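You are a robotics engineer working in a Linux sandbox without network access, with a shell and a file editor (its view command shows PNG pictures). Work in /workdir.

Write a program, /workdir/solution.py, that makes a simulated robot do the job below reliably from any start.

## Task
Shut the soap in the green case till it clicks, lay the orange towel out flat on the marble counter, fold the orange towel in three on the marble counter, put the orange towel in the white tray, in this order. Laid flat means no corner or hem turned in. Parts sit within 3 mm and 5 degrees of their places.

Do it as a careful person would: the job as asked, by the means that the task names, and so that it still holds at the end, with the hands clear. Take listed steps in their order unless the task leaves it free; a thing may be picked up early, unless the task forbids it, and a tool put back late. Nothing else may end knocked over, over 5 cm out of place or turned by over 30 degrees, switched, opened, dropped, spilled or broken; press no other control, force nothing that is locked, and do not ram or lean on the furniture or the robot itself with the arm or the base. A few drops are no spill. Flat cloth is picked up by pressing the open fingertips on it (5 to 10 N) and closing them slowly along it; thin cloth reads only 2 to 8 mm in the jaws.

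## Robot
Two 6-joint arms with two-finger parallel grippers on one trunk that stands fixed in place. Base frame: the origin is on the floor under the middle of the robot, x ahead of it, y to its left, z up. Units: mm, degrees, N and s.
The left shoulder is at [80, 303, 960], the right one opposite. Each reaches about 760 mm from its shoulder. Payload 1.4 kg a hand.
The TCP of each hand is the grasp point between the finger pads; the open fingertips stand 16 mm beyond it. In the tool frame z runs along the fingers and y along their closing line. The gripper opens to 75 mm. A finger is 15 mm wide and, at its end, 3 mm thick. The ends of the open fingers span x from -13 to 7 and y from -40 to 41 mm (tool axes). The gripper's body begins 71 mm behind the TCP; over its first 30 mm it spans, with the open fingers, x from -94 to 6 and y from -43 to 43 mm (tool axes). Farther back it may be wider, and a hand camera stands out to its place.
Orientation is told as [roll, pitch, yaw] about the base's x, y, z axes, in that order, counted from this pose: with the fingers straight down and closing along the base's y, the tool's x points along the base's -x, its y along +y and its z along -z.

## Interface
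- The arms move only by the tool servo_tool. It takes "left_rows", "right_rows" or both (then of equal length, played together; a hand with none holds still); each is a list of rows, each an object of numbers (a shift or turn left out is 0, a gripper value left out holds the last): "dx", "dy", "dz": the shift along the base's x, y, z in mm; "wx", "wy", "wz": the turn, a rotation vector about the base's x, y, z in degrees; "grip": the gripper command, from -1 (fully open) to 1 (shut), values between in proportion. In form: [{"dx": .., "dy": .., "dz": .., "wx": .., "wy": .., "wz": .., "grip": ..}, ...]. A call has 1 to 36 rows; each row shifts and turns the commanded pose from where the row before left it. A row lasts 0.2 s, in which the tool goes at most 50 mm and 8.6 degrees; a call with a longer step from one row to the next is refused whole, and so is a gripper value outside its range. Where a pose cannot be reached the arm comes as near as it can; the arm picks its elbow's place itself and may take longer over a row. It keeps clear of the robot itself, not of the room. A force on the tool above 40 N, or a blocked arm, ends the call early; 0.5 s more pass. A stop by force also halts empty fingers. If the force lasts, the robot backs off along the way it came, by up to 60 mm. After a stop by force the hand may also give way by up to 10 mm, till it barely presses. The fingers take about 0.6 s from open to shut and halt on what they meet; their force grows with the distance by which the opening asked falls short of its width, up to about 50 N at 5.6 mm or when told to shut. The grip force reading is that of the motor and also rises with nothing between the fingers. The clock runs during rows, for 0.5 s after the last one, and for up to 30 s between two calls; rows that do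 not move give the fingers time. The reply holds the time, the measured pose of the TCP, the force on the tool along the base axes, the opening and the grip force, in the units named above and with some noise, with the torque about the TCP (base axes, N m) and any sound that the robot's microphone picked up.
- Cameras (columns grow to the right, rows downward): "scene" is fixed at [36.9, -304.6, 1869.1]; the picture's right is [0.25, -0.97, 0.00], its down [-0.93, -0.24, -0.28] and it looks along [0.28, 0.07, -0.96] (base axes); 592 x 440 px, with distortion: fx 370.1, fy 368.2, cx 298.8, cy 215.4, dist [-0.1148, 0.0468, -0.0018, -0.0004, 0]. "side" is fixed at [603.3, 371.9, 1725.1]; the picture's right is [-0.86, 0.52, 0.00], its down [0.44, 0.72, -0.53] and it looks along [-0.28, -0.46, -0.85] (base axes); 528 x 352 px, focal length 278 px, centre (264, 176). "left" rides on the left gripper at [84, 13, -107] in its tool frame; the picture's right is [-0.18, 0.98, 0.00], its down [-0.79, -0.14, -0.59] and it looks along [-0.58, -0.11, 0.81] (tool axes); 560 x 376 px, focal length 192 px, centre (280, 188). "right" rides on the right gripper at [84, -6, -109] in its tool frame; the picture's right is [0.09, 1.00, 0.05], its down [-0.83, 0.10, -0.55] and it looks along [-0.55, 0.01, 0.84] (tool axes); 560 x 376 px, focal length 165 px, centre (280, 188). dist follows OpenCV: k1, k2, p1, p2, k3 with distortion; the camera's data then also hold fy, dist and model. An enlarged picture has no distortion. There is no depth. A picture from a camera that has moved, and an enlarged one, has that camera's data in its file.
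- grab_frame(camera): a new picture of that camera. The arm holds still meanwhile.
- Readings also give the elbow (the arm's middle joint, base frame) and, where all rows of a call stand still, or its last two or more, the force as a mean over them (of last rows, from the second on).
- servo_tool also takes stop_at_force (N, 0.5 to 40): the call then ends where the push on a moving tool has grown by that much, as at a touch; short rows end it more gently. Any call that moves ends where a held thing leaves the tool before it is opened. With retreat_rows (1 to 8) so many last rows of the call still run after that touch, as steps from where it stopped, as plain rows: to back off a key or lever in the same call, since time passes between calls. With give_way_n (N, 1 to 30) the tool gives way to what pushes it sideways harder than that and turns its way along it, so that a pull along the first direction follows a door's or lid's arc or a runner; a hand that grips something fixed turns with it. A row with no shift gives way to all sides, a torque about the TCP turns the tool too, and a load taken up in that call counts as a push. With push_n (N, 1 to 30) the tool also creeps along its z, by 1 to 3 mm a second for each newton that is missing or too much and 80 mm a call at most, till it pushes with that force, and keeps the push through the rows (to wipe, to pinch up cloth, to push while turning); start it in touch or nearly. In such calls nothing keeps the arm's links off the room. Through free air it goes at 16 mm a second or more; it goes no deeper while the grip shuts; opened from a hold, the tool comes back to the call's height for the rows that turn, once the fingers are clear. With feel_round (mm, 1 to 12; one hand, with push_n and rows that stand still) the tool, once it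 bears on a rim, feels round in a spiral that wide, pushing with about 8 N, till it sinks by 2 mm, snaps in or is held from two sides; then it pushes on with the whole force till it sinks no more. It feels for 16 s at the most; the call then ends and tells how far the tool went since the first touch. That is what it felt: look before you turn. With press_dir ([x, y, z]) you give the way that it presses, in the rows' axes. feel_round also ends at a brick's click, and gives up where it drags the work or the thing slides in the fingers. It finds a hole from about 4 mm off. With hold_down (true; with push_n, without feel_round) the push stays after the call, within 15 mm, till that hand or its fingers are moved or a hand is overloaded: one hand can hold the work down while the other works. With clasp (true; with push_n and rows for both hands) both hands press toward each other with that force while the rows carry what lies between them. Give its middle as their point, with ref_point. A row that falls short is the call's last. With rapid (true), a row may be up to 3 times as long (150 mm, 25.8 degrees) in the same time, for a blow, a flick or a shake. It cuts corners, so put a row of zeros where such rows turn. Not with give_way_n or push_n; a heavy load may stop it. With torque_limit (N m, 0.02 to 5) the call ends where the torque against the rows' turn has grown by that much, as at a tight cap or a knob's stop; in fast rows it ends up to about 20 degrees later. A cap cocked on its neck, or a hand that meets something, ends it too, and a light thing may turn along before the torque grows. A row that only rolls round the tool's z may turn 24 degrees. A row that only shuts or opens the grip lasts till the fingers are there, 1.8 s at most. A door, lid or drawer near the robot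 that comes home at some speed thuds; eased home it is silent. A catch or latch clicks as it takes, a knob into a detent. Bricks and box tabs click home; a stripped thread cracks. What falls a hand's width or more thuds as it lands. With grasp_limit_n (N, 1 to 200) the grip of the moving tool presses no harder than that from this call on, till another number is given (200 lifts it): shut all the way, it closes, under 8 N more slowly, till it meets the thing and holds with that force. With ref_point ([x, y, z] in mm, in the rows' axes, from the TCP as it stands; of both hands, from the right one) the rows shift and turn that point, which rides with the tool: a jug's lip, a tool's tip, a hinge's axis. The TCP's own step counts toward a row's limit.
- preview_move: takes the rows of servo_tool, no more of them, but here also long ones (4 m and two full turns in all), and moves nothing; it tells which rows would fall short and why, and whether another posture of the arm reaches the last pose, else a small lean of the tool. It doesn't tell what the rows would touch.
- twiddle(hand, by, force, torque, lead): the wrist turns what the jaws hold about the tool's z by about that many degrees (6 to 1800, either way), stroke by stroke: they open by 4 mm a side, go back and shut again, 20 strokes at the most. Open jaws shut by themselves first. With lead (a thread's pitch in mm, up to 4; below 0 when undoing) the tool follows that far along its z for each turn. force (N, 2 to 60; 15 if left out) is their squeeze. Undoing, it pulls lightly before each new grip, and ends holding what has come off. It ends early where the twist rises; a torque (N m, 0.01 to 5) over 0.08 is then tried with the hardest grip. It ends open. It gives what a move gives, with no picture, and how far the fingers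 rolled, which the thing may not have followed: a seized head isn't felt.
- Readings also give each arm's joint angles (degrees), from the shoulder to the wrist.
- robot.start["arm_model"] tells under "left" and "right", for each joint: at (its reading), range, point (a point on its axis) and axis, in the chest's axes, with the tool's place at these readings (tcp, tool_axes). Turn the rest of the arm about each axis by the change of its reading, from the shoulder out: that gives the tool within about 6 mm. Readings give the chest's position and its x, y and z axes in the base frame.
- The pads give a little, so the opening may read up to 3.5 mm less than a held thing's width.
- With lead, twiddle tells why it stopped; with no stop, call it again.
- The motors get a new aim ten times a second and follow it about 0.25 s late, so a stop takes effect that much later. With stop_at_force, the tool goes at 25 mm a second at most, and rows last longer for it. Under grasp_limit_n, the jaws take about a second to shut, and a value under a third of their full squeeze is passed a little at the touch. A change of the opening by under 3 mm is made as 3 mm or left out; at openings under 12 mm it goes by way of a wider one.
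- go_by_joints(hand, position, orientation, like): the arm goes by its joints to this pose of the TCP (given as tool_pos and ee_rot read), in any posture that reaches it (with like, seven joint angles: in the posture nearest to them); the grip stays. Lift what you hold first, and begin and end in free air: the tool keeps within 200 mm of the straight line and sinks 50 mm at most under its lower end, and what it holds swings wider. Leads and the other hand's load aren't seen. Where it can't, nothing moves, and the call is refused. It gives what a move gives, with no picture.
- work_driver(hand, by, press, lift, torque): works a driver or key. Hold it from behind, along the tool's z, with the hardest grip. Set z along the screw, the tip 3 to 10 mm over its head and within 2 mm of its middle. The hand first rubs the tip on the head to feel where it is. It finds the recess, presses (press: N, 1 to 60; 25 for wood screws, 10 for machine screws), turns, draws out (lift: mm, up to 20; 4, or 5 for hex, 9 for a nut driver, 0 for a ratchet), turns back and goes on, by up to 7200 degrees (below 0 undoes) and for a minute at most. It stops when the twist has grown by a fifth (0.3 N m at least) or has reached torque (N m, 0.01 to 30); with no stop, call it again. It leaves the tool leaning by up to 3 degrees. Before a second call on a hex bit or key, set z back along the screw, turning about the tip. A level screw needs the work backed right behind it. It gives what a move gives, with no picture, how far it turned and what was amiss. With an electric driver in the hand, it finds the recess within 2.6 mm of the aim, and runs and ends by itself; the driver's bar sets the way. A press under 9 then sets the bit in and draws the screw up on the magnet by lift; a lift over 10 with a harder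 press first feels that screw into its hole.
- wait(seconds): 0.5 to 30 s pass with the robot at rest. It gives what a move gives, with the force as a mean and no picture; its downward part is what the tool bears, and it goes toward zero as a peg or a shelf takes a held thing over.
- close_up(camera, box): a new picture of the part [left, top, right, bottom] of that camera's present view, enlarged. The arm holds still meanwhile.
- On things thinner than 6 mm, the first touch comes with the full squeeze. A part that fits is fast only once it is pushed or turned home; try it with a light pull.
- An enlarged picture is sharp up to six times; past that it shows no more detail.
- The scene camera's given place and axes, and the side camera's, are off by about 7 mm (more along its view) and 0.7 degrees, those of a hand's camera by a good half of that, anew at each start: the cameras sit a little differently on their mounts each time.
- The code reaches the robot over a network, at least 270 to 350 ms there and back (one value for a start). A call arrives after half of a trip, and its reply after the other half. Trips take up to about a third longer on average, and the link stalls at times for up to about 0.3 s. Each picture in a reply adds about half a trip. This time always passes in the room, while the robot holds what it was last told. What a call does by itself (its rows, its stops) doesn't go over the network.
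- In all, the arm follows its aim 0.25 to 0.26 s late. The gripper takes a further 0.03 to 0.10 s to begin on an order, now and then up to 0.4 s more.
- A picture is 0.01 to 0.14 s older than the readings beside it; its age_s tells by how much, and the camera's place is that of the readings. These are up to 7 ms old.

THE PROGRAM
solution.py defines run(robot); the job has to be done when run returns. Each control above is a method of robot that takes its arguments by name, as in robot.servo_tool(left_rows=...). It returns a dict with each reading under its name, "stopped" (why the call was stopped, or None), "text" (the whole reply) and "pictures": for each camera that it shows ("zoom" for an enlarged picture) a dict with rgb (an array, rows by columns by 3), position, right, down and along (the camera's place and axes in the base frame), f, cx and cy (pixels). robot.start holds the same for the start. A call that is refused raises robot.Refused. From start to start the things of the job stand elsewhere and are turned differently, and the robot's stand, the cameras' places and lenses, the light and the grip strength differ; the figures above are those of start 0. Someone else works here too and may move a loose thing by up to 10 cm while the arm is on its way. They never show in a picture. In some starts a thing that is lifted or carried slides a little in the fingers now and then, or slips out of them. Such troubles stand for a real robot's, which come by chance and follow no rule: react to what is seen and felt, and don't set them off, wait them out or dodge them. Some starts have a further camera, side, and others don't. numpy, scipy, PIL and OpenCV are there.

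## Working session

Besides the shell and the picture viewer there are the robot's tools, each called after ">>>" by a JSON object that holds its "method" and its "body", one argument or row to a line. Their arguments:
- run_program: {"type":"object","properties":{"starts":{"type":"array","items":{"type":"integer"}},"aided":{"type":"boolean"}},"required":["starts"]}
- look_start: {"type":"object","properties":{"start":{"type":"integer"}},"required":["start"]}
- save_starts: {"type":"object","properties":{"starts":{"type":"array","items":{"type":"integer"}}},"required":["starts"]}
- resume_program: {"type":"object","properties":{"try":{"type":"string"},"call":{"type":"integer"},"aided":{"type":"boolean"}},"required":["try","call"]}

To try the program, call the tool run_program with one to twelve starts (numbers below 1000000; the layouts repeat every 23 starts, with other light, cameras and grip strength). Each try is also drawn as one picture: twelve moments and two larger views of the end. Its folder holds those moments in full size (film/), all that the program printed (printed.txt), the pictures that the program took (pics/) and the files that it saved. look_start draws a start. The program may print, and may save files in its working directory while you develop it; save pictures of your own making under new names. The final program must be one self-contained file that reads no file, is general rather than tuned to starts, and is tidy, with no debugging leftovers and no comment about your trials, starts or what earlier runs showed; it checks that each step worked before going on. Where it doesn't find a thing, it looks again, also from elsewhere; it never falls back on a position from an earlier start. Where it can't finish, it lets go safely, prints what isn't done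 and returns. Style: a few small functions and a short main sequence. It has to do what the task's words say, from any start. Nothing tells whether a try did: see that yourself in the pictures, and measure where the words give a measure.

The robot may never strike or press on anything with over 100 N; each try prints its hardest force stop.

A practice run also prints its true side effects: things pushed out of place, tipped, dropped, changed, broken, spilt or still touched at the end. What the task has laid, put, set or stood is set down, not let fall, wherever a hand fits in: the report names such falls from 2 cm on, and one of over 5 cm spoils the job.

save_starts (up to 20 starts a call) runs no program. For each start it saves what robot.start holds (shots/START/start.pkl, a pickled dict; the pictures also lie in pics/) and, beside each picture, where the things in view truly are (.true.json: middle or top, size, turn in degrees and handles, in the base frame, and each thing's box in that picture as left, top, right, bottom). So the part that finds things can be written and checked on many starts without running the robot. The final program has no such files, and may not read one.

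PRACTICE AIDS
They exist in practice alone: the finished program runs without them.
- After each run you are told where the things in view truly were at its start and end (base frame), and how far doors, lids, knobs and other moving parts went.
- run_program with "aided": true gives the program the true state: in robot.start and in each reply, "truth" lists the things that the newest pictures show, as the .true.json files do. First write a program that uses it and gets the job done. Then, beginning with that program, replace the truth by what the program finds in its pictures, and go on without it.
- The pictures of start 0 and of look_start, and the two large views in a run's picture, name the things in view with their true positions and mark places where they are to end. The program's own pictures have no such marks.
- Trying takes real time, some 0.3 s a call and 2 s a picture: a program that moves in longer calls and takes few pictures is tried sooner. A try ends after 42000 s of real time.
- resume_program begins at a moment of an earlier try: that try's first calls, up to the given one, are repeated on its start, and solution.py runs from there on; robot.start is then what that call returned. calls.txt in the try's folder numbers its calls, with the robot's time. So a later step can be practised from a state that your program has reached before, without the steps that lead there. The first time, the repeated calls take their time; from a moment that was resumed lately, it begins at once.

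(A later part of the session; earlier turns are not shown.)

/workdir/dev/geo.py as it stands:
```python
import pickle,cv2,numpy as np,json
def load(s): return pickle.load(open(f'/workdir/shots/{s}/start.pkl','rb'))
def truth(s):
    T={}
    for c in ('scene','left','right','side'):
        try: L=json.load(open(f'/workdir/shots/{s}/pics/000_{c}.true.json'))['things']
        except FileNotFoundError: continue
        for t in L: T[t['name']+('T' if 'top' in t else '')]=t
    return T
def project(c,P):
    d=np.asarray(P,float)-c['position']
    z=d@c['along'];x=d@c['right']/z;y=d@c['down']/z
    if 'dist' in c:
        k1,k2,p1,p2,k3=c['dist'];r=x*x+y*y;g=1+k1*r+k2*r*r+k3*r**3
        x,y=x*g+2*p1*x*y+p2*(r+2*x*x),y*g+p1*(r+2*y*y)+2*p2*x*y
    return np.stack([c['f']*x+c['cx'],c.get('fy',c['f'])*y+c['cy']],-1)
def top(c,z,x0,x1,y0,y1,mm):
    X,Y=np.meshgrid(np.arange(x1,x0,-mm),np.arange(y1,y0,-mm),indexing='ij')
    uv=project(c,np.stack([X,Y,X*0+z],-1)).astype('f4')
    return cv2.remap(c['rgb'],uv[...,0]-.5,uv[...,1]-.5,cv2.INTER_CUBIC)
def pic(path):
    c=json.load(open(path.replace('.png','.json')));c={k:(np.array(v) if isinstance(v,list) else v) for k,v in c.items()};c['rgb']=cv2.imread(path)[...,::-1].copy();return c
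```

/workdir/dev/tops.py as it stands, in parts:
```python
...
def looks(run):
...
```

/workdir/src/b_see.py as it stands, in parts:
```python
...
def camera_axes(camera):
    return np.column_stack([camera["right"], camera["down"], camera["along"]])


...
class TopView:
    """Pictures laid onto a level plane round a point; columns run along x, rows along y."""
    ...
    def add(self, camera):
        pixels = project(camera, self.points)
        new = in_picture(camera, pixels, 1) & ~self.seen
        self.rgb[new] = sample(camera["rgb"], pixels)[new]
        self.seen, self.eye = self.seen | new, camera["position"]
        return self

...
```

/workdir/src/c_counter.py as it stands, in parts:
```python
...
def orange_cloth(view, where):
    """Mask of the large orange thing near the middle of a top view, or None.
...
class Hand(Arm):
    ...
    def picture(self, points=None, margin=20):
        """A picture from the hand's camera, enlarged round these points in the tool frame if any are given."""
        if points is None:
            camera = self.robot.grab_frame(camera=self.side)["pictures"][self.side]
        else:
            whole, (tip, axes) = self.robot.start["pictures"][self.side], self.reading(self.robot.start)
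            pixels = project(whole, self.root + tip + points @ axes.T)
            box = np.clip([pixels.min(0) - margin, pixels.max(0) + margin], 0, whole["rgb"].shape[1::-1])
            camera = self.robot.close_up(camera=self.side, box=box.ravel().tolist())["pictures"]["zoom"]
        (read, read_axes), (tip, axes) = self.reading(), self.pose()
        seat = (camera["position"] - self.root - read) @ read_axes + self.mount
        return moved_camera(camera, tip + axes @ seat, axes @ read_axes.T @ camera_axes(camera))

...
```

```bash
cd /workdir && sed -n 1400,1760p solution.py
```

```text
    """The pose in which the hand has this hold on the part, and how far both must tilt outward for the reach."""
    for tilt in range(0, 16, 3):
        axes = rot(toward(heading(part.foot - hand.root) - 90) * tilt) @ part.axes
        tip, axes = part.foot + axes @ hold[0], axes @ hold[1]
        if all(hand.slack(tip + rise * UP, axes) > margin for rise in (-8, 55)):
            break
    return tip, axes, tilt


def plan_transfer(hands, part, place, height=6, awkward=False):
    """A hand and a hold at this height with which it reaches both, each turned end for end to suit it; or None.

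    An awkward hold, askew and more tilted, reaches farther."""
    options = []
    for hand, lean, skew in product(hands, range(-10, 31, 5), (0, -20, 20) if awkward else [0]):
        hold = UP * (height + abs(lean) / 12), tool_axes(skew, lean)
        tilts, turns = zip(*[min((reach_for(hand, turned(end, turn), hold, 3)[2], turn) for turn in (0, 180))
                             for end in (part, place)])
        if tilts[0] <= 6 + 6 * awkward and tilts[1] <= 3 * (part.shape is SOAP) + 6 * awkward:
            flaw = tilts[0] + 3 * tilts[1] + abs(lean - 5) / 5 + abs(skew) / 4
            options.append(Transfer(flaw, hand, hold, *map(turned, (part, place), turns)))
    return min(options, key=lambda option: option.flaw, default=None)


def inspect(hand, part, cover=None, search=20):
    """The part as the hand's camera shows it, or None if it is not about there."""
    tip, axes = hand.pose()
    return refine(hand.picture((placed(part) - tip) @ axes, 10 + search), part, cover, search)


def held(hand, hold, shape):
    tip, axes = hand.pose()
    return Part(shape, tip - axes @ hold[1].T @ hold[0], axes @ hold[1].T)


def seen_hold(hand, hold, shape):
    """The hold as the hand's camera shows it, for the part may slide in the fingers."""
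    seen, (tip, axes) = inspect(hand, held(hand, hold, shape), search=8), hand.pose()
    return ((tip - seen.foot) @ seen.axes, seen.axes.T @ axes) if seen else hold


def hover(hand, part, hold, height, within=np.inf):
    """Brings the hand so far above its hold on the part."""
    tip, axes, _ = reach_for(hand, part, hold)
    return hand.move(tip + height * UP, axes, 80) and hand.settle(within)


def release(hand, opening):
    """Opens the fingers and draws them up."""
    hand.play([grip_row(opening)] + hand.line(hand.goal[0] + 45 * UP, speed=70))


def take(counter, plan, lift):
    """Grips the part and lifts it so far; returns the plan with the part as it lay and the true hold, or None."""
    _, hand, hold, part, _ = plan
    width, (tip, axes, _) = part.shape.size[1], reach_for(hand, part, hold)
    skew = abs(hold[1][0, 1])
    hand.play([grip_row(width + 12 + 20 * skew)] + hand.travel(tip + 55 * UP, axes))
    hand.sight(counter.chart)
    part = inspect(hand, part)
    part = part and levelled(part)
    if part and hover(hand, part, hold, 22, 2) and hover(hand, part, hold, 0, 1.5):
        hand.play([grip_row(0)], grasp_limit_n=25)
        tip, axes = hand.pose()
        axes = part.axes.T @ axes
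        got = (tip - part.foot) @ part.axes, rot(np.degrees(np.cross(axes[:, 1], hold[1][:, 1]))) @ axes
        if abs(hand.width() - width) < 4 + 15 * skew and hover(hand, part, hold, lift):
            return plan._replace(part=part, hold=seen_hold(hand, got, part.shape))
    release(hand, width + 12)
    return None


def set_down(plan, place, lift):
    """Sets what the hand still holds down at a place."""
    if plan.hand.width() > 30 and hover(plan.hand, place, plan.hold, lift):
        hover(plan.hand, place, plan.hold, -2)
    release(plan.hand, max(plan.hand.width(), plan.part.shape.size[1]) + 12)


def move_part(counter, plan, lift):
    plan = plan and take(counter, plan, lift)
    if plan:
        set_down(plan, plan.place, lift)


def bring(counter, plan, steps):
    """Carries the part over the case and lowers the fingertips by sight to these heights.

    Returns the case and how far the part is off its middle; or None and infinity."""
    plan = take(counter, plan, 46)
    if not plan:
        return None, np.inf
    _, hand, hold, part, case = plan
    for height, within in steps:
        for _ in range(4):
            gap = height + abs(5 * hold[1][2, 0]) - hold[0][2]
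            arrived = hover(hand, case, hold, gap, within)
            hold = seen_hold(hand, hold, SOAP) if arrived and part.shape is SOAP else hold
            load = held(hand, hold, part.shape)
            case = arrived and inspect(hand, case, load, gap / 2)
            if not case:
                hand.move(np.r_[hand.goal[0][:2], part.foot[2] + hold[0][2] + 46], speed=80)
                set_down(plan, part, 46)
                return None, np.inf
            miss = np.linalg.norm((load.foot - case.foot - gap * UP) * [1, 1, 0.5])
            if miss < within + 0.5:
                break
    return case, miss


def put_soap_in(counter, plan):
    """Lets the soap go with the fingertips just over the rim; tells whether it was well aimed."""
    hand, width, (case, miss) = plan.hand, SOAP.size[1], bring(counter, plan, ((54, 4), (36, 1.5), (23.5, 1)))
    if case:
        hand.play([grip_row(width + 5)] + hand.line(hand.goal[0] + 12 * UP, speed=40) + [{}, grip_row(width - 8)])
        release(hand, width + 5)
    return miss < 2.5


def square_up(hand, hold, case, extra):
    """Squeezes lid and case flush at their sides and pushes the lid's end flush, so that it drops over the lip."""
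    hand.play([grip_row(75)])
    hover(hand, case, hold, -1, 2)
    hand.play([grip_row(0)], grasp_limit_n=10)
    release(hand, 72)
    hand.play([grip_row(20)])
    for along, height in ((-68, 45), (-68, 17), (extra - 45, 17), (-58, 19), (-58, 45)):
        hover(hand, shifted(case, along, 0, 0), hold, height, 3)


def press_home(hand, case):
    """Presses on the middle of the lid, harder and harder, until it clicks."""
    top = raised(case, 32).foot
    hand.play(hand.line(top + 18 * UP, speed=80) + hand.line(top, speed=40))
    for force in (6, 12, 18, 24, 30):
        if "snap" in hand.heard or not hand.play(hand.bear_down(force) + [{}]):
            break
    hand.play(hand.bear_down(0) + [{}] + hand.line(top + 50 * UP, speed=100))
    return "snap" in hand.heard


def put_lid_on(counter, plan, extra):
    """Lays the lid on, a little short, pushes it flush, so much extra, and presses it home; tells whether it clicks."""
    hand = plan.hand
    hand.heard, (case, _) = "", bring(counter, plan, ((54, 4), (30, 1)))
    if case:
        hand.move(hand.goal[0] - 10 * UP - (4.5 + extra) * case.axes[:, 0], speed=40)
        hand.settle(1.5, 3)
        square_up(hand, plan.hold, case, extra)
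    return bool(case) and press_home(hand, shifted(case, 5, 0, 0))


def lies_inside(counter, soap, case, within):
    """Whether the soap lies flat and square in the case, within this distance of its middle."""
    if not covers(case, placed(soap), 0).all():
        return False
    pixels = project(counter.robot.start["pictures"]["scene"], placed(case))
    box = np.r_[pixels.min(0) - 15, pixels.max(0) + 15].tolist()
    camera = counter.robot.close_up(camera="scene", box=box)["pictures"]["zoom"]
    seat = raised(case, 4)._replace(shape=SOAP)
    case, soap = refine(camera, case, seat, 5), refine(camera, seat, None, 8)
    return bool(case and soap and np.linalg.norm((levelled(soap).foot - case.foot)[:2]) < within
                and abs(rotvec(soap.axes @ case.axes.T)[2]) < within + 2)


def on_board(board, part):
    return (part.foot - board.foot) @ board.axes


def slide_part(counter, hand, board, part, top, goal):
    """Slides a part to goal by pressing on it, where the board bears it, at this height over its foot."""
    spot = top * UP
    if part.shape is LID and overlap(part, board) > 0.2:
        spot += borne(part, board).mean(0) - part.foot
    poise_to_slide(counter, hand, part.foot + spot, goal - part.foot, 20)
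    part = inspect(hand, part)
    if part:
        slide(hand, levelled(part).foot + spot, (goal - part.foot) * [1, 1, 0], 7)


def is_free(part, others, margin):
    return not any(covers(a, placed(b), margin).any() for other in others for a, b in ((part, other), (other, part)))


def nearest_place(hand, board, part, others, beside=False):
    """The free place on the board, or beside it, that is nearest to the arm, with the part turned toward that."""
    lanes = [(-110, -4)] if beside else [(-16, 2), (0, 2), (16, 2)]
    feet = placed(board, np.array([(x, *lane) for x in range(-76, 77, 8) for lane in lanes]))
    places = (Part(part.shape, foot, rot(UP * heading(foot - hand.root)))
              for foot in sorted(feet, key=lambda foot: np.linalg.norm(foot - hand.root)))
    return next((place for place in places if is_free(place, others, 10)), part)


def slide_goal(board, part, others, beside):
    """How far the part can be slid toward the front: along the board or off its side, or round it if it lies off it."""
    x, y, z = on_board(board, part)
    if overlap(part, board) > 0.15:
        x, y = (x - 20, -110) if beside else (-70, 0)
    else:
        x, y = (max(x - 100, -70), y) if y < -95 else (max(x - 50, 170), -110)
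    feet = np.linspace(part.foot, shifted(board, x, y, z).foot, 25)
    blocked = (foot for foot, ahead in zip(feet, feet[1:]) if not is_free(part._replace(foot=ahead), others, 6))
    return next(blocked, feet[-1])


def fetch(counter, hands, board, part, parts, beside=False):
    """Carries a part to where it is easier to reach, or slides it nearer; tells whether either could be done."""
    others = [other for other in parts if not covers(part, other.foot, 0)]
    hand = nearest(hands, board.foot)
    height, top = {SOAP: (12, 22), CASE: (4, 6 if len(others) == 2 else 26), LID: (6, 20)}[part.shape]
    place, goal = nearest_place(hand, board, part, others, beside), slide_goal(board, part, others, beside)
    if np.linalg.norm(place.foot - part.foot) < 25 and abs(place.axes[:, 0] @ part.axes[:, 1]) < 0.45:
        return False
    can_slide = np.linalg.norm(goal - part.foot) > 20
    plan = plan_transfer(hands, part, place, height, not can_slide)
    if plan:
        move_part(counter, plan, 32)
    elif can_slide:
        slide_part(counter, nearest(hands, part.foot), board, part, top, goal)
    return bool(plan or can_slide)


def bring_in_reach(counter, hands, board, part, parts):
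    """Fetches the case, or clears the board for it, or fetches the part; tells whether any of this could be done."""
    soap, case, lid = parts
    moves = [(part, False), (part, True)] if plan_transfer(hands, case, case) else [(soap, True), (lid, True)]
    moves = [(case, False)] + [move for move in moves if not covers(case, move[0].foot, 0)]
    return any(fetch(counter, hands, board, thing, parts, beside) for thing, beside in moves)


def steady_case(counter, hands, board, soap, case):
    """Slides the case onto the board or off it if it teeters on its edge; tells whether it had to."""
    share, (x, y, _) = overlap(case, board), on_board(board, case)
    if 0 < share < 0.7:
        goal = (np.clip(x, -75, 75), 0) if share > 0.2 else (x + 15 * np.sign(x) * (abs(x) > 120), 1.2 * y)
        top = 26 if covers(case, soap.foot, 0) else 6
        slide_part(counter, nearest(hands, case.foot), board, case, top, shifted(board, *goal, 0).foot)
    return 0 < share < 0.7


def make_room(counter, plan, board, case, lid):
    """Slides the case or the lid aside if it is in the way of the fingers; tells whether it had to."""
    part = plan.part
    fingers = part.foot + np.outer([1, -1], part.axes[:, 1]) * (part.shape.size[1] / 2 + 4)
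    for other in (case, lid):
        if covers(other, fingers, 5).any() and not covers(other, part.foot, 0):
            moved, other = (lid, case) if part.shape is LID else (other, part)
            goal = moved.foot + 15 * unit(moved.foot - other.foot)
            slide_part(counter, plan.hand, board, moved, 20 if moved is lid else 6, goal)
            return True
    return False


def take_lid_off(counter, hands, board, lid, old_place):
    """Takes a lid that has not clicked off the case, to where it lay before or to another free place."""
    for place in (old_place, nearest_place(nearest(hands, board.foot), board, lid, [lid])):
        plan = plan_transfer(hands, raised(lid, 15), place, awkward=True)
        if plan:
            return move_part(counter, plan, 35)
    raise Failed("the lid is out of reach")


def look_for_soap(counter, hands, lid_moved):
    """The board, the soap, the case and the lid; the soap and the case are None while the lid covers them."""
    park(hands)
    for view in counter.views(counter.at(190, counter.end + 50, 15), 230):
        board, soap, case, lid = find_parts(counter, view)
        if board and lid and lid_moved and (case is None or covers(case, lid.foot, 0)):
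            return board, None, None, lid
        if board and soap and case and lid:
            if covers(case, soap.foot, 0):
                soap.foot[2] = case.foot[2] + (4 if covers(case, placed(soap), -1).all() else 9)
            return board, soap, case, lid
    raise Failed("the soap, its case or its lid is not in sight")


def shut_soap(counter, hands):
    """Puts the soap into its case and presses the lid on until it clicks."""
    lid_place, inside = None, False
    for attempt in range(24):
        board, soap, case, lid = look_for_soap(counter, hands, lid_place)
        if not case:
            take_lid_off(counter, hands, board, lid, lid_place)
            inside = False
            continue
        if steady_case(counter, hands, board, soap, case):
            continue
        inside = inside and lies_inside(counter, soap, case, 2.5 + attempt / 10)
        part, height = (lid, 6) if inside else (soap, 15.5 if covers(case, soap.foot, 0) else 14)
        plan = plan_transfer(hands, part, case, height)
        wanting = not plan or inside and overlap(case, board) == 0
        if wanting and bring_in_reach(counter, hands, board, part, (soap, case, lid)):
            continue
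        if not plan:
            raise Failed("the soap, its case or its lid is out of reach")
        if make_room(counter, plan, board, case, lid):
            continue
        if not inside:
            inside = put_soap_in(counter, plan)
        elif put_lid_on(counter, plan, 3 if lid_place else 0):
            return
        else:
            lid_place = lid
    raise Failed("the lid does not click shut")


# ---------------------------------------------------------------- the job

def calibrate(counter, hand):
    """Calibrates a hand over the nearest bare spot of the marble, or over another if that fails."""
    heap = counter.local(counter.view.cloth)[:, 1].max()
    side = min(max(counter.local(hand.root)[1], heap + 110), counter.end - 95)
    inward = np.sign(heap + counter.end - 2 * side)
    spots = [counter.at(depth, side + inward * step) for depth, step in ((70, 0), (100, 30), (50, 60))]
    if not any(hand.calibrate(counter, spot) for spot in spots):
        raise Failed(f"the {hand.side} hand does not find its bearings")
    park([hand])


def stow_towel(counter, hands):
    """Lays the towel flat, folds it and puts it in the tray, starting over where it comes undone."""
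    counter.find_room()
    for _ in range(4):
        lay_out(counter, hands)
        if fold_in_three(counter, hands) and put_in_tray(counter, hands):
            return
    raise Failed("the towel does not stay folded")


def give_up(hands):
    """Sets down whatever the hands hold, opens them and takes them away."""
    for hand in hands:
        hand.resync()
    holding = [hand for hand in hands if hand.width() > 2 and hand.reply[hand.side + "_grasp_force"] > 5]
    if holding:
        carry(holding, [np.r_[hand.goal[0][:2], LEVEL + 10] for hand in holding], speed=60)
        together(holding, [[grip_row(75)]] * len(holding))
    park(hands)


def run(robot):
    hands = Hand(robot, "left"), Hand(robot, "right")
    left_to_do = ["shutting the soap in its case", "laying the towel flat, folding it and putting it in the tray"]
    try:
        counter = Counter(robot, hands)
        for hand in hands:
            calibrate(counter, hand)
        for step in (shut_soap, stow_towel):
            step(counter, hands)
            print("Done:", left_to_do.pop(0))
    except (Failed, robot.Refused) as reason:
        print(f"Stopped: {reason}. Not done: {'; '.join(left_to_do)}.")
        give_up(hands)
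```

>>> {"method": "run_program", "body": {
  "starts": [155,156,157,158,159,160]
}}

```text
start 155: the program ran to its end; ended at 761 s after 389 calls; force stops 1, the hardest at 40 N; side effects: none; picture: runs/095_start155/film.png
truly, at the start (base frame, mm): green soap case middle [401.0, 269.0, 774.0], turned -1.0 degrees; small soap cake middle [333.0, 204.0, 775.0], turned 0.0 degrees; soap case lid middle [489.0, 183.0, 774.0], turned 54.0 degrees; orange towel middle [466.0, -336.0, 777.0], its own corners [[440.0, -240.0, 761.0], [545.0, -347.0, 761.0], [617.0, -378.0, 774.0], [333.0, -399.0, 762.0]], 35% lying open; marble counter top [422.0, 266.0, 759.0], turned -86.0 degrees; white tray top [428.0, 435.0, 762.0], turned 3.0 degrees; white tray middle [428.0, 435.0, 771.0], turned 3.0 degrees; soap board middle [419.0, 237.0, 761.0], turned -5.0 degrees; tablet middle [570.0, -110.0, 765.0], turned 28.0 degrees; tablet counting tray middle [588.0, -100.0, 763.0], turned -62.0 degrees; tablet middle [591.0, -149.0, 765.0], turned 28.0 degrees; tablet middle [605.0, -91.0, 765.0], turned 28.0 degrees; tablet middle [626.0, -131.0, 765.0], turned 28.0 degrees; rechargeable battery middle [305.0, -12.0, 557.0], turned 157.0 degrees; comb middle [614.0, 480.0, 761.0], turned -88.0 degrees; blue face flannel middle [567.0, 667.0, 764.0], its own corners [[544.0, 576.0, 761.0], [544.0, 578.0, 767.0], [519.0, 743.0, 767.0], [515.0, 742.0, 761.0]], 56% lying open
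truly, at the end (base frame, mm): green soap case middle [403.0, 257.0, 774.0], turned -3.0 degrees; small soap cake middle [401.0, 261.0, 780.0], turned -1.0 degrees; soap case lid middle [403.0, 257.0, 787.0], turned -3.0 degrees; orange towel middle [432.0, 420.0, 775.0], its own corners [[294.0, 433.0, 766.0], [334.0, 339.0, 788.0], [568.0, 384.0, 785.0], [517.0, 495.0, 774.0]], 34% lying open; marble counter top [422.0, 266.0, 759.0], turned -86.0 degrees; white tray top [428.0, 435.0, 762.0], turned 3.0 degrees; white tray middle [428.0, 435.0, 771.0], turned 3.0 degrees; grey face flannel middle [468.0, -517.0, 764.0], its own corners [[574.0, -549.0, 761.0], [573.0, -548.0, 767.0], [377.0, -571.0, 767.0], [377.0, -575.0, 761.0]], 55% lying open
truly, parts that move: top hearing drawer slides from 0 (shut) to 380 (open) mm: 66.6 at the start, 66.6 to 66.6 on the way, 66.6 at the end; saturday lid turns from 0 (shut) to 115 (open) degrees: -0 at the start, -0 to -0 on the way, -0 at the end; crusher lever turns from 0 (shut) to 80 (open) degrees: 80 at the start, 80 to 80 on the way, 80 at the end; top tablet drawer slides from 0 (shut) to 380 (open) mm: 0 at the start, 0 to 0 on the way, 0 at the end; water thermometer power button slides from 0 (shut) to 3 (open) mm: -0 at the start, -0 to -0 on the way, -0 at the end; sunday lid turns from 0 (shut) to 115 (open) degrees: -0 at the start, -0 to -0 on the way, -0 at the end; friday lid turns from 0 (shut) to 115 (open) degrees: -0 at the start, -0 to -0 on the way, -0 at the end; thursday lid turns from 0 (shut) to 115 (open) degrees: -0 at the start, -0 to -0 on the way, -0 at the end
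Done: shutting the soap in its case
Done: laying the towel flat, folding it and putting it in the tray

start 156: the program ran to its end; ended at 487 s after 260 calls; force stops 0; side effects: none; picture: runs/095_start156/film.png
truly, at the start (base frame, mm): green soap case middle [463.0, 175.0, 775.0], turned 84.0 degrees; small soap cake middle [323.0, 135.0, 777.0], turned 155.0 degrees; soap case lid middle [567.0, 140.0, 776.0], turned -12.0 degrees; orange towel middle [381.0, -416.0, 780.0], its own corners [[360.0, -322.0, 763.0], [461.0, -431.0, 763.0], [534.0, -467.0, 768.0], [254.0, -457.0, 765.0]], 33% lying open; marble counter top [449.0, 180.0, 760.0], turned -93.0 degrees; white tray top [487.0, 341.0, 764.0], turned -7.0 degrees; white tray middle [487.0, 341.0, 773.0], turned -7.0 degrees; tablet counting tray middle [576.0, -198.0, 765.0], turned -93.0 degrees; medicine cup middle [567.0, -358.0, 781.0], turned -3.0 degrees; soap board middle [449.0, 156.0, 763.0], turned -14.0 degrees; tablet crusher middle [638.0, 33.0, 793.0], turned -13.0 degrees; crusher lever middle [654.0, 105.0, 904.0], turned to 80.0 degrees (shut 0.0, open 80.0); tuesday lid middle [696.0, -177.0, 784.0], turned to -0.0 degrees (shut 0.0, open 115.0); monday lid middle [697.0, -149.0, 784.0], turned to -0.0 degrees (shut 0.0, open 115.0); wednesday lid middle [694.0, -205.0, 784.0], turned to -0.0 degrees (shut 0.0, open 115.0); sunday lid middle [699.0, -121.0, 784.0], turned to -0.0 degrees (shut 0.0, open 115.0)
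truly, at the end (base frame, mm): green soap case middle [476.0, 176.0, 775.0], turned 84.0 degrees; small soap cake middle [475.0, 176.0, 782.0], turned 86.0 degrees; soap case lid middle [476.0, 176.0, 788.0], turned -96.0 degrees; orange towel middle [495.0, 345.0, 775.0], its own corners [[624.0, 277.0, 769.0], [609.0, 392.0, 787.0], [376.0, 418.0, 773.0], [382.0, 313.0, 774.0]], 36% lying open; marble counter top [449.0, 180.0, 760.0], turned -93.0 degrees; white tray top [487.0, 341.0, 764.0], turned -7.0 degrees; grey face flannel middle [397.0, -604.0, 766.0], its own corners [[498.0, -648.0, 763.0], [497.0, -647.0, 769.0], [299.0, -646.0, 769.0], [299.0, -649.0, 763.0]], 55% lying open
truly, parts that move: crusher lever turns from 0 (shut) to 80 (open) degrees: 80 at the start, 80 to 80 on the way, 80 at the end; tuesday lid turns from 0 (shut) to 115 (open) degrees: -0 at the start, -0 to -0 on the way, -0 at the end; monday lid turns from 0 (shut) to 115 (open) degrees: -0 at the start, -0 to -0 on the way, -0 at the end; wednesday lid turns from 0 (shut) to 115 (open) degrees: -0 at the start, -0 to -0 on the way, -0 at the end; sunday lid turns from 0 (shut) to 115 (open) degrees: -0 at the start, -0 to -0 on the way, -0 at the end; top hearing drawer slides from 0 (shut) to 380 (open) mm: 0 at the start, 0 to 0 on the way, 0 at the end; thursday lid turns from 0 (shut) to 115 (open) degrees: -0 at the start, -0 to -0 on the way, -0 at the end; friday lid turns from 0 (shut) to 115 (open) degrees: -0 at the start, -0 to -0 on the way, -0 at the end
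Done: shutting the soap in its case
Done: laying the towel flat, folding it and putting it in the tray

start 157: the program ran to its end; ended at 914 s after 473 calls; force stops 0; side effects: none; picture: runs/095_start157/film.png
truly, at the start (base frame, mm): green soap case middle [401.0, 204.0, 769.0], turned -63.0 degrees; small soap cake middle [378.0, 298.0, 773.0], turned -29.0 degrees; soap case lid middle [580.0, 265.0, 772.0], turned -142.0 degrees; orange towel middle [512.0, -291.0, 775.0], its own corners [[484.0, -194.0, 759.0], [592.0, -299.0, 759.0], [670.0, -325.0, 763.0], [379.0, -353.0, 760.0]], 35% lying open; marble counter top [473.0, 303.0, 756.0], turned -85.0 degrees; white tray top [489.0, 485.0, 760.0], turned 5.0 degrees; white tray middle [489.0, 485.0, 769.0], turned 5.0 degrees; soap board middle [481.0, 292.0, 759.0], turned -1.0 degrees
truly, at the end (base frame, mm): green soap case middle [413.0, 306.0, 771.0], turned -90.0 degrees; small soap cake middle [412.0, 308.0, 778.0], turned -88.0 degrees; soap case lid middle [413.0, 306.0, 784.0], turned -90.0 degrees; orange towel middle [491.0, 477.0, 770.0], its own corners [[360.0, 528.0, 770.0], [379.0, 425.0, 774.0], [618.0, 411.0, 770.0], [608.0, 536.0, 783.0]], 36% lying open; marble counter top [473.0, 303.0, 756.0], turned -85.0 degrees; white tray top [489.0, 485.0, 760.0], turned 5.0 degrees
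truly, parts that move: top hearing drawer slides from 0 (shut) to 380 (open) mm: 0 at the start, 0 to 0 on the way, 0 at the end; crusher lever turns from 0 (shut) to 80 (open) degrees: 80 at the start, 80 to 80 on the way, 80 at the end; sunday lid turns from 0 (shut) to 115 (open) degrees: -0 at the start, -0 to -0 on the way, -0 at the end; monday lid turns from 0 (shut) to 115 (open) degrees: -0 at the start, -0 to -0 on the way, -0 at the end; tuesday lid turns from 0 (shut) to 115 (open) degrees: -0 at the start, -0 to -0 on the way, -0 at the end; wednesday lid turns from 0 (shut) to 115 (open) degrees: -0 at the start, -0 to -0 on the way, -0 at the end; thursday lid turns from 0 (shut) to 115 (open) degrees: -0 at the start, -0 to -0 on the way, -0 at the end; friday lid turns from 0 (shut) to 115 (open) degrees: -0 at the start, -0 to -0 on the way, -0 at the end
Done: shutting the soap in its case
Done: laying the towel flat, folding it and putting it in the tray

start 158: the program ran to its end; ended at 528 s after 306 calls; force stops 0; side effects: none; picture: runs/095_start158/film.png
truly, at the start (base frame, mm): green soap case middle [362.0, 72.0, 786.0], turned 21.0 degrees; small soap cake middle [303.0, 35.0, 788.0], turned -153.0 degrees; soap case lid middle [483.0, 55.0, 787.0], turned 153.0 degrees; orange towel middle [337.0, -479.0, 788.0], its own corners [[319.0, -380.0, 774.0], [414.0, -496.0, 774.0], [489.0, -530.0, 774.0], [190.0, -522.0, 776.0]], 38% lying open; marble counter top [394.0, 114.0, 771.0], turned -94.0 degrees; white tray top [432.0, 292.0, 775.0], turned -4.0 degrees; white tray middle [432.0, 292.0, 783.0], turned -4.0 degrees; tablet counting tray middle [509.0, -253.0, 776.0], turned -93.0 degrees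; medicine cup middle [500.0, -425.0, 791.0], turned -4.0 degrees; medicine cup middle [570.0, -431.0, 791.0], turned -4.0 degrees; blue face flannel middle [596.0, 489.0, 776.0], its own corners [[560.0, 403.0, 774.0], [560.0, 405.0, 780.0], [560.0, 572.0, 780.0], [556.0, 572.0, 774.0]], 56% lying open; wednesday lid middle [631.0, -275.0, 794.0], turned to -0.0 degrees (shut 0.0, open 115.0); thursday lid middle [629.0, -303.0, 794.0], turned to -0.0 degrees (shut 0.0, open 115.0); tuesday lid middle [633.0, -247.0, 794.0], turned to -0.0 degrees (shut 0.0, open 115.0); friday lid middle [626.0, -331.0, 794.0], turned to -0.0 degrees (shut 0.0, open 115.0); monday lid middle [635.0, -219.0, 794.0], turned to -0.0 degrees (shut 0.0, open 115.0)
truly, at the end (base frame, mm): green soap case middle [369.0, 64.0, 786.0], turned 21.0 degrees; small soap cake middle [373.0, 61.0, 792.0], turned -161.0 degrees; soap case lid middle [369.0, 64.0, 799.0], turned 21.0 degrees; orange towel middle [442.0, 304.0, 785.0], its own corners [[566.0, 242.0, 786.0], [558.0, 356.0, 796.0], [327.0, 365.0, 794.0], [322.0, 264.0, 784.0]], 36% lying open; marble counter top [394.0, 114.0, 771.0], turned -94.0 degrees; white tray top [432.0, 292.0, 775.0], turned -4.0 degrees; grey face flannel middle [325.0, -667.0, 776.0], its own corners [[425.0, -714.0, 774.0], [424.0, -713.0, 780.0], [227.0, -708.0, 780.0], [226.0, -711.0, 774.0]], 55% lying open; water thermometer middle [487.0, -603.0, 778.0], turned -94.0 degrees
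truly, parts that move: wednesday lid turns from 0 (shut) to 115 (open) degrees: -0 at the start, -0 to -0 on the way, -0 at the end; thursday lid turns from 0 (shut) to 115 (open) degrees: -0 at the start, -0 to -0 on the way, -0 at the end; tuesday lid turns from 0 (shut) to 115 (open) degrees: -0 at the start, -0 to -0 on the way, -0 at the end; friday lid turns from 0 (shut) to 115 (open) degrees: -0 at the start, -0 to -0 on the way, -0 at the end; monday lid turns from 0 (shut) to 115 (open) degrees: -0 at the start, -0 to -0 on the way, -0 at the end; water thermometer power button slides from 0 (shut) to 3 (open) mm: -0 at the start, -0 to -0 on the way, -0 at the end; top hearing drawer slides from 0 (shut) to 380 (open) mm: 0 at the start, 0 to 0 on the way, 0 at the end; crusher lever turns from 0 (shut) to 80 (open) degrees: 80 at the start, 80 to 80 on the way, 80 at the end
Done: shutting the soap in its case
Done: laying the towel flat, folding it and putting it in the tray

start 159: the program ran to its end; ended at 2284 s after 1057 calls; force stops 0; side effects: none; picture: runs/095_start159/film.png
truly, at the start (base frame, mm): green soap case middle [461.0, 213.0, 787.0], turned -177.0 degrees; small soap cake middle [380.0, 235.0, 789.0], turned 158.0 degrees; soap case lid middle [560.0, 235.0, 788.0], turned -99.0 degrees; orange towel middle [475.0, -295.0, 792.0], its own corners [[432.0, -208.0, 775.0], [554.0, -292.0, 775.0], [614.0, -283.0, 804.0], [376.0, -368.0, 777.0]], 33% lying open; marble counter top [472.0, 261.0, 772.0], turned -89.0 degrees; white tray top [493.0, 442.0, 776.0], turned -1.0 degrees; white tray middle [493.0, 442.0, 785.0], turned -1.0 degrees; soap board middle [472.0, 231.0, 775.0], turned -14.0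 degrees; tablet counting tray middle [632.0, -116.0, 777.0], turned -93.0 degrees
truly, at the end (base frame, mm): green soap case middle [472.0, 198.0, 787.0], turned -161.0 degrees; small soap cake middle [470.0, 200.0, 794.0], turned 22.0 degrees; soap case lid middle [472.0, 198.0, 800.0], turned -161.0 degrees; orange towel middle [489.0, 447.0, 786.0], its own corners [[614.0, 517.0, 798.0], [610.0, 409.0, 789.0], [383.0, 388.0, 785.0], [378.0, 503.0, 800.0]], 35% lying open; marble counter top [472.0, 261.0, 772.0], turned -89.0 degrees; white tray top [493.0, 442.0, 776.0], turned -1.0 degrees; grey face flannel middle [481.0, -524.0, 778.0], its own corners [[585.0, -560.0, 775.0], [584.0, -559.0, 781.0], [387.0, -574.0, 781.0], [387.0, -577.0, 775.0]], 55% lying open
truly, parts that move: top hearing drawer slides from 0 (shut) to 380 (open) mm: 0 at the start, 0 to 0 on the way, 0 at the end; crusher lever turns from 0 (shut) to 80 (open) degrees: 80 at the start, 80 to 80 on the way, 80 at the end; sunday lid turns from 0 (shut) to 115 (open) degrees: -0 at the start, -0 to -0 on the way, -0 at the end; monday lid turns from 0 (shut) to 115 (open) degrees: -0 at the start, -0 to -0 on the way, -0 at the end; tuesday lid turns from 0 (shut) to 115 (open) degrees: -0 at the start, -0 to -0 on the way, -0 at the end; wednesday lid turns from 0 (shut) to 115 (open) degrees: -0 at the start, -0 to -0 on the way, -0 at the end; thursday lid turns from 0 (shut) to 115 (open) degrees: -0 at the start, -0 to -0 on the way, -0 at the end; top tablet drawer slides from 0 (shut) to 380 (open) mm: 0 at the start, 0 to 0 on the way, 0 at the end
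Done: shutting the soap in its case
Done: laying the towel flat, folding it and putting it in the tray

start 160: the program ran to its end; ended at 1378 s after 683 calls; force stops 0; side effects: none; picture: runs/095_start160/film.png
truly, at the start (base frame, mm): green soap case middle [582.0, 54.0, 778.0], turned -15.0 degrees; small soap cake middle [486.0, 15.0, 780.0], turned 10.0 degrees; soap case lid middle [662.0, 33.0, 779.0], turned -172.0 degrees; orange towel middle [523.0, -480.0, 783.0], its own corners [[492.0, -387.0, 766.0], [602.0, -490.0, 766.0], [643.0, -494.0, 805.0], [415.0, -543.0, 767.0]], 32% lying open; marble counter top [579.0, 66.0, 763.0], turned -96.0 degrees; white tray top [607.0, 235.0, 767.0], turned -10.0 degrees; white tray middle [607.0, 235.0, 776.0], turned -10.0 degrees; tablet counting tray middle [681.0, -328.0, 768.0], turned -65.0 degrees
truly, at the end (base frame, mm): green soap case middle [537.0, 67.0, 778.0], turned 64.0 degrees; small soap cake middle [537.0, 66.0, 785.0], turned 65.0 degrees; soap case lid middle [537.0, 67.0, 791.0], turned -116.0 degrees; orange towel middle [594.0, 233.0, 778.0], its own corners [[484.0, 305.0, 785.0], [473.0, 218.0, 770.0], [683.0, 141.0, 776.0], [713.0, 253.0, 794.0]], 33% lying open; marble counter top [579.0, 66.0, 763.0], turned -96.0 degrees; white tray top [607.0, 235.0, 767.0], turned -10.0 degrees
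truly, parts that move: top hearing drawer slides from 0 (shut) to 380 (open) mm: 0 at the start, 0 to 0 on the way, 0 at the end; sunday lid turns from 0 (shut) to 115 (open) degrees: -0 at the start, -0 to -0 on the way, -0 at the end; crusher lever turns from 0 (shut) to 80 (open) degrees: 80 at the start, 80 to 80 on the way, 80 at the end; monday lid turns from 0 (shut) to 115 (open) degrees: -0 at the start, -0 to -0 on the way, -0 at the end; tuesday lid turns from 0 (shut) to 115 (open) degrees: -0 at the start, -0 to -0 on the way, -0 at the end; wednesday lid turns from 0 (shut) to 115 (open) degrees: -0 at the start, -0 to -0 on the way, -0 at the end; thursday lid turns from 0 (shut) to 115 (open) degrees: -0 at the start, -0 to -0 on the way, -0 at the end; top tablet drawer slides from 0 (shut) to 380 (open) mm: 0 at the start, 0 to 0 on the way, 0 at the end
Done: shutting the soap in its case
Done: laying the towel flat, folding it and putting it in the tray
```

```bash
cd /workdir && cp solution.py build_095.py && ls runs/095_start155 && cat dev/tops.py && grep -n -i "force" runs/095_start155/calls.txt | head -5
```

```text
calls.txt
film
film.png
pics
printed.txt
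solution.py
"""tops.py RUNDIR width cols [first last]: top views of each look of an unaided run -> v/a.png"""
import sys,glob,re; sys.path[:0]=['/workdir/dev','/workdir/src']
from b_see import *
from geo import pic
def looks(run):
    fs=sorted(glob.glob(f'/workdir/runs/{run}/pics/*.png'),key=lambda f:int(f.split('/')[-1].split('_')[0]))
    out=[]
    for f in fs:
        k=f.split('_')[-1][:-4];n=int(f.split('/')[-1].split('_')[0])
        if n==0: continue
        if k=='scene': out.append([n,f,[],''])
        elif k=='zoom' and not out[-1][3]: out[-1][2].append(f)
        elif k in('left','right'): out[-1][3]+=k[0].upper()
    return [o for o in out if o[2]]
if __name__=='__main__':
    L=looks(sys.argv[1]);w=int(sys.argv[2]);c=int(sys.argv[3]);a,b=(int(x) for x in sys.argv[4:6]) if len(sys.argv)>4 else (2,999)
    ims=[]
    for i,(n,f,zs,hs) in list(enumerate(L))[a:b]:
        v=TopView([500,-100,765],(230,380),1.5)
        for z in zs[:4]: v.add(pic(z))
        v.add(pic(f));im=v.rgb.astype('u1').transpose(1,0,2)[::-1,::-1,::-1];im=cv2.resize(im,(w,w*im.shape[0]//im.shape[1]),interpolation=cv2.INTER_AREA)
        cv2.putText(im,f'{i} {hs}',(3,14),0,.5,(255,0,0),2);ims.append(im)
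    ims+=[ims[0]*0]*(-len(ims)%c)
    cv2.imwrite('/workdir/v/a.png',np.vstack([np.hstack(ims[i:i+c]) for i in range(0,len(ims),c)]));print(len(L))
```

View /workdir/runs/095_start155/film.png

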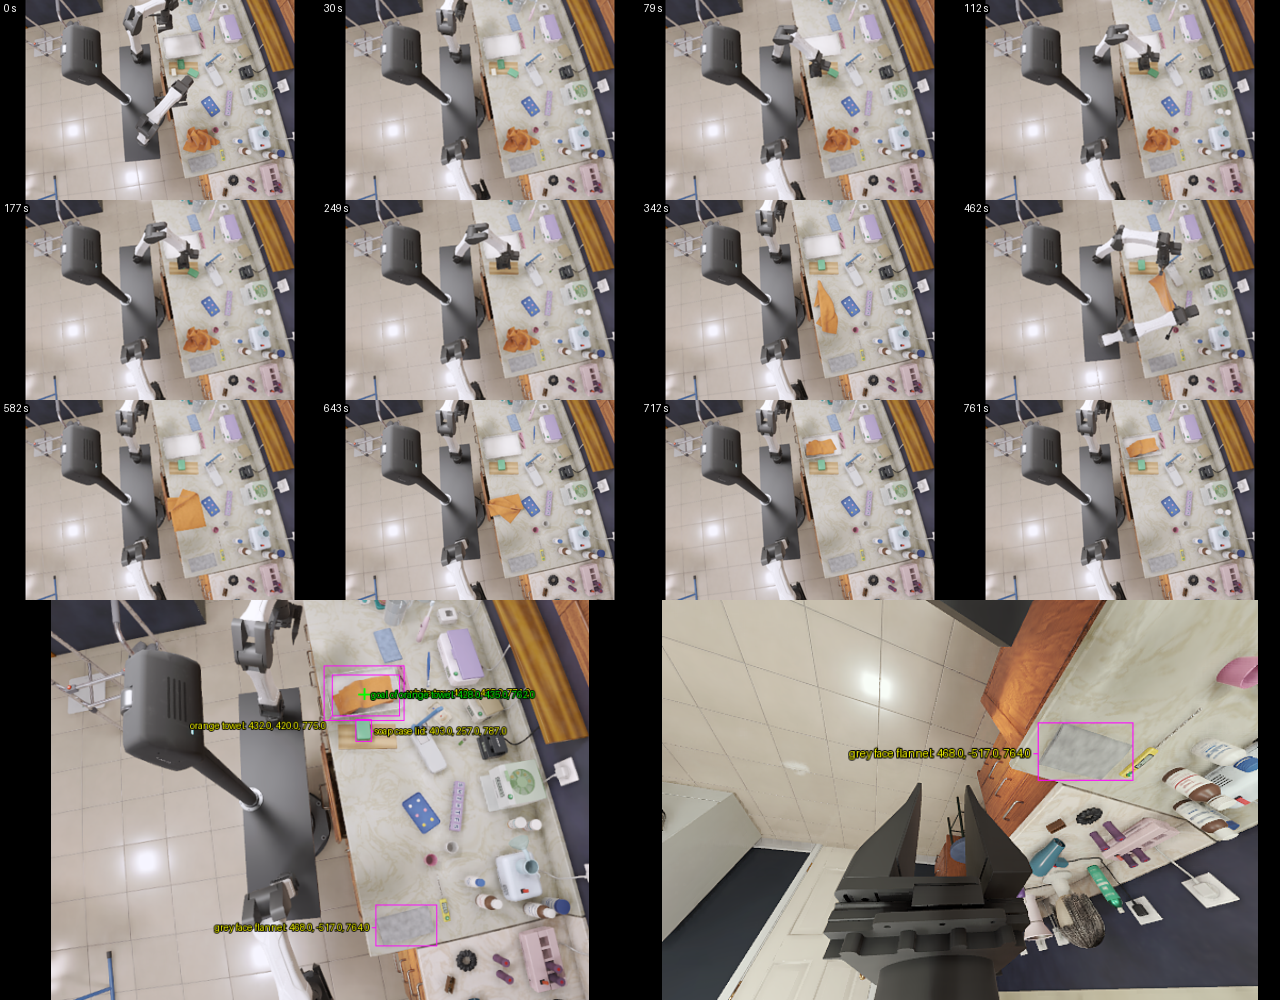

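```bash
cd /workdir/dev && cat > keys.py <<'E'
"""keys.py RUNDIR...: the last flat, the folded and the final look of unaided runs -> v/a.png"""
import sys; sys.path[:0]=['/workdir/dev','/workdir/src']
from tops import *
from c_counter import orange_cloth
def view(o):
    n,f,zs,hs=o
    r=TopView([500,0,765],(420,1000),3).add(pic(f))
    z=pic(zs[0]); mids=[]
    for z in zs[:6]:
        c=pic(z); h,w=c['rgb'].shape[:2]
        ray=camera_axes(c)@[(w/2-c['cx'])/c['f'],(h/2-c['cy'])/c['f'],1]
        mids.append(c['position']+ray*(765-c['position'][2])/ray[2])
    v=TopView(np.mean(mids,0),(260,330),1.0)
    for z in zs[:6]: v.add(pic(z))
    seen=v.seen.copy(); v.add(pic(f))
    m=orange_cloth(v,seen)
    return v,m
def crop(v,m,half,text):
    c=np.argwhere(m).mean(0) if m is not None else np.array(v.seen.shape)/2
    im=cv2.getRectSubPix(v.rgb.astype('u1'),(340,2*half),(float(c[1]),float(c[0]))).transpose(1,0,2)[::-1,::-1,::-1].copy()
    cv2.putText(im,text,(3,18),0,.6,(255,0,0),2); return im
rows=[]
for run in sys.argv[1:]:
    L=looks(run); vs=[]
    for i in range(len(L)-1,1,-1):
        v,m=view(L[i]); s=0 if m is None else m.sum()/93600
        vs.append((i,v,m,s))
        if s>0.96 and len(vs)>4: break
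    vs=vs[::-1]
    fold=next(x for x in vs if 0.2<x[3]<0.43 or x is vs[-1])
    rows.append(np.hstack([crop(x[1],x[2],h,f'{run[-3:]} {x[0]} {x[3]:.2f}') for x,h in ((vs[0],230),(fold,100),(vs[-1],135))]))
rows+=[rows[0]*0]*(len(rows)%2)
im=np.vstack([np.hstack(rows[i:i+2]) for i in range(0,len(rows),2)])
cv2.imwrite('/workdir/v/a.png',cv2.resize(im,None,fx=.72,fy=.72,interpolation=cv2.INTER_AREA))
E
python keys.py 095_start{155..160}; for s in 155 156 157 158 159 160; do grep -c . ../runs/095_start$s/calls.txt; done; head -3 ../runs/095_start155/calls.txt | cut -c1-300; grep -n -i "stop\|thud" ../runs/095_start1*/calls.txt | cut -c1-200 | head
```

```text
389
260
473
306
1057
683
1 4.7 s servo_tool
2 5.1 s grab_frame
3 5.9 s grab_frame
```

View /workdir/v/a.png

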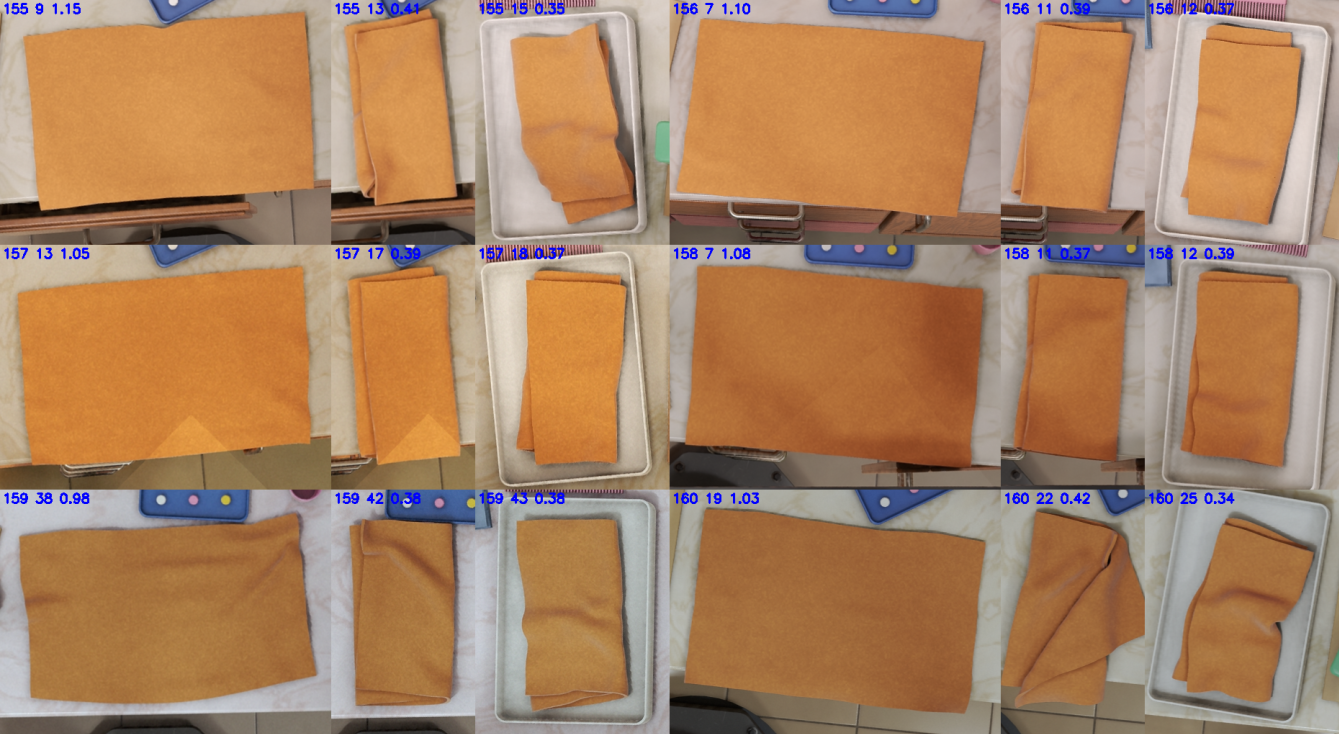

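```bash
cd /workdir/dev && python tops.py 095_start159 230 6 3 39
```

```text
44
```

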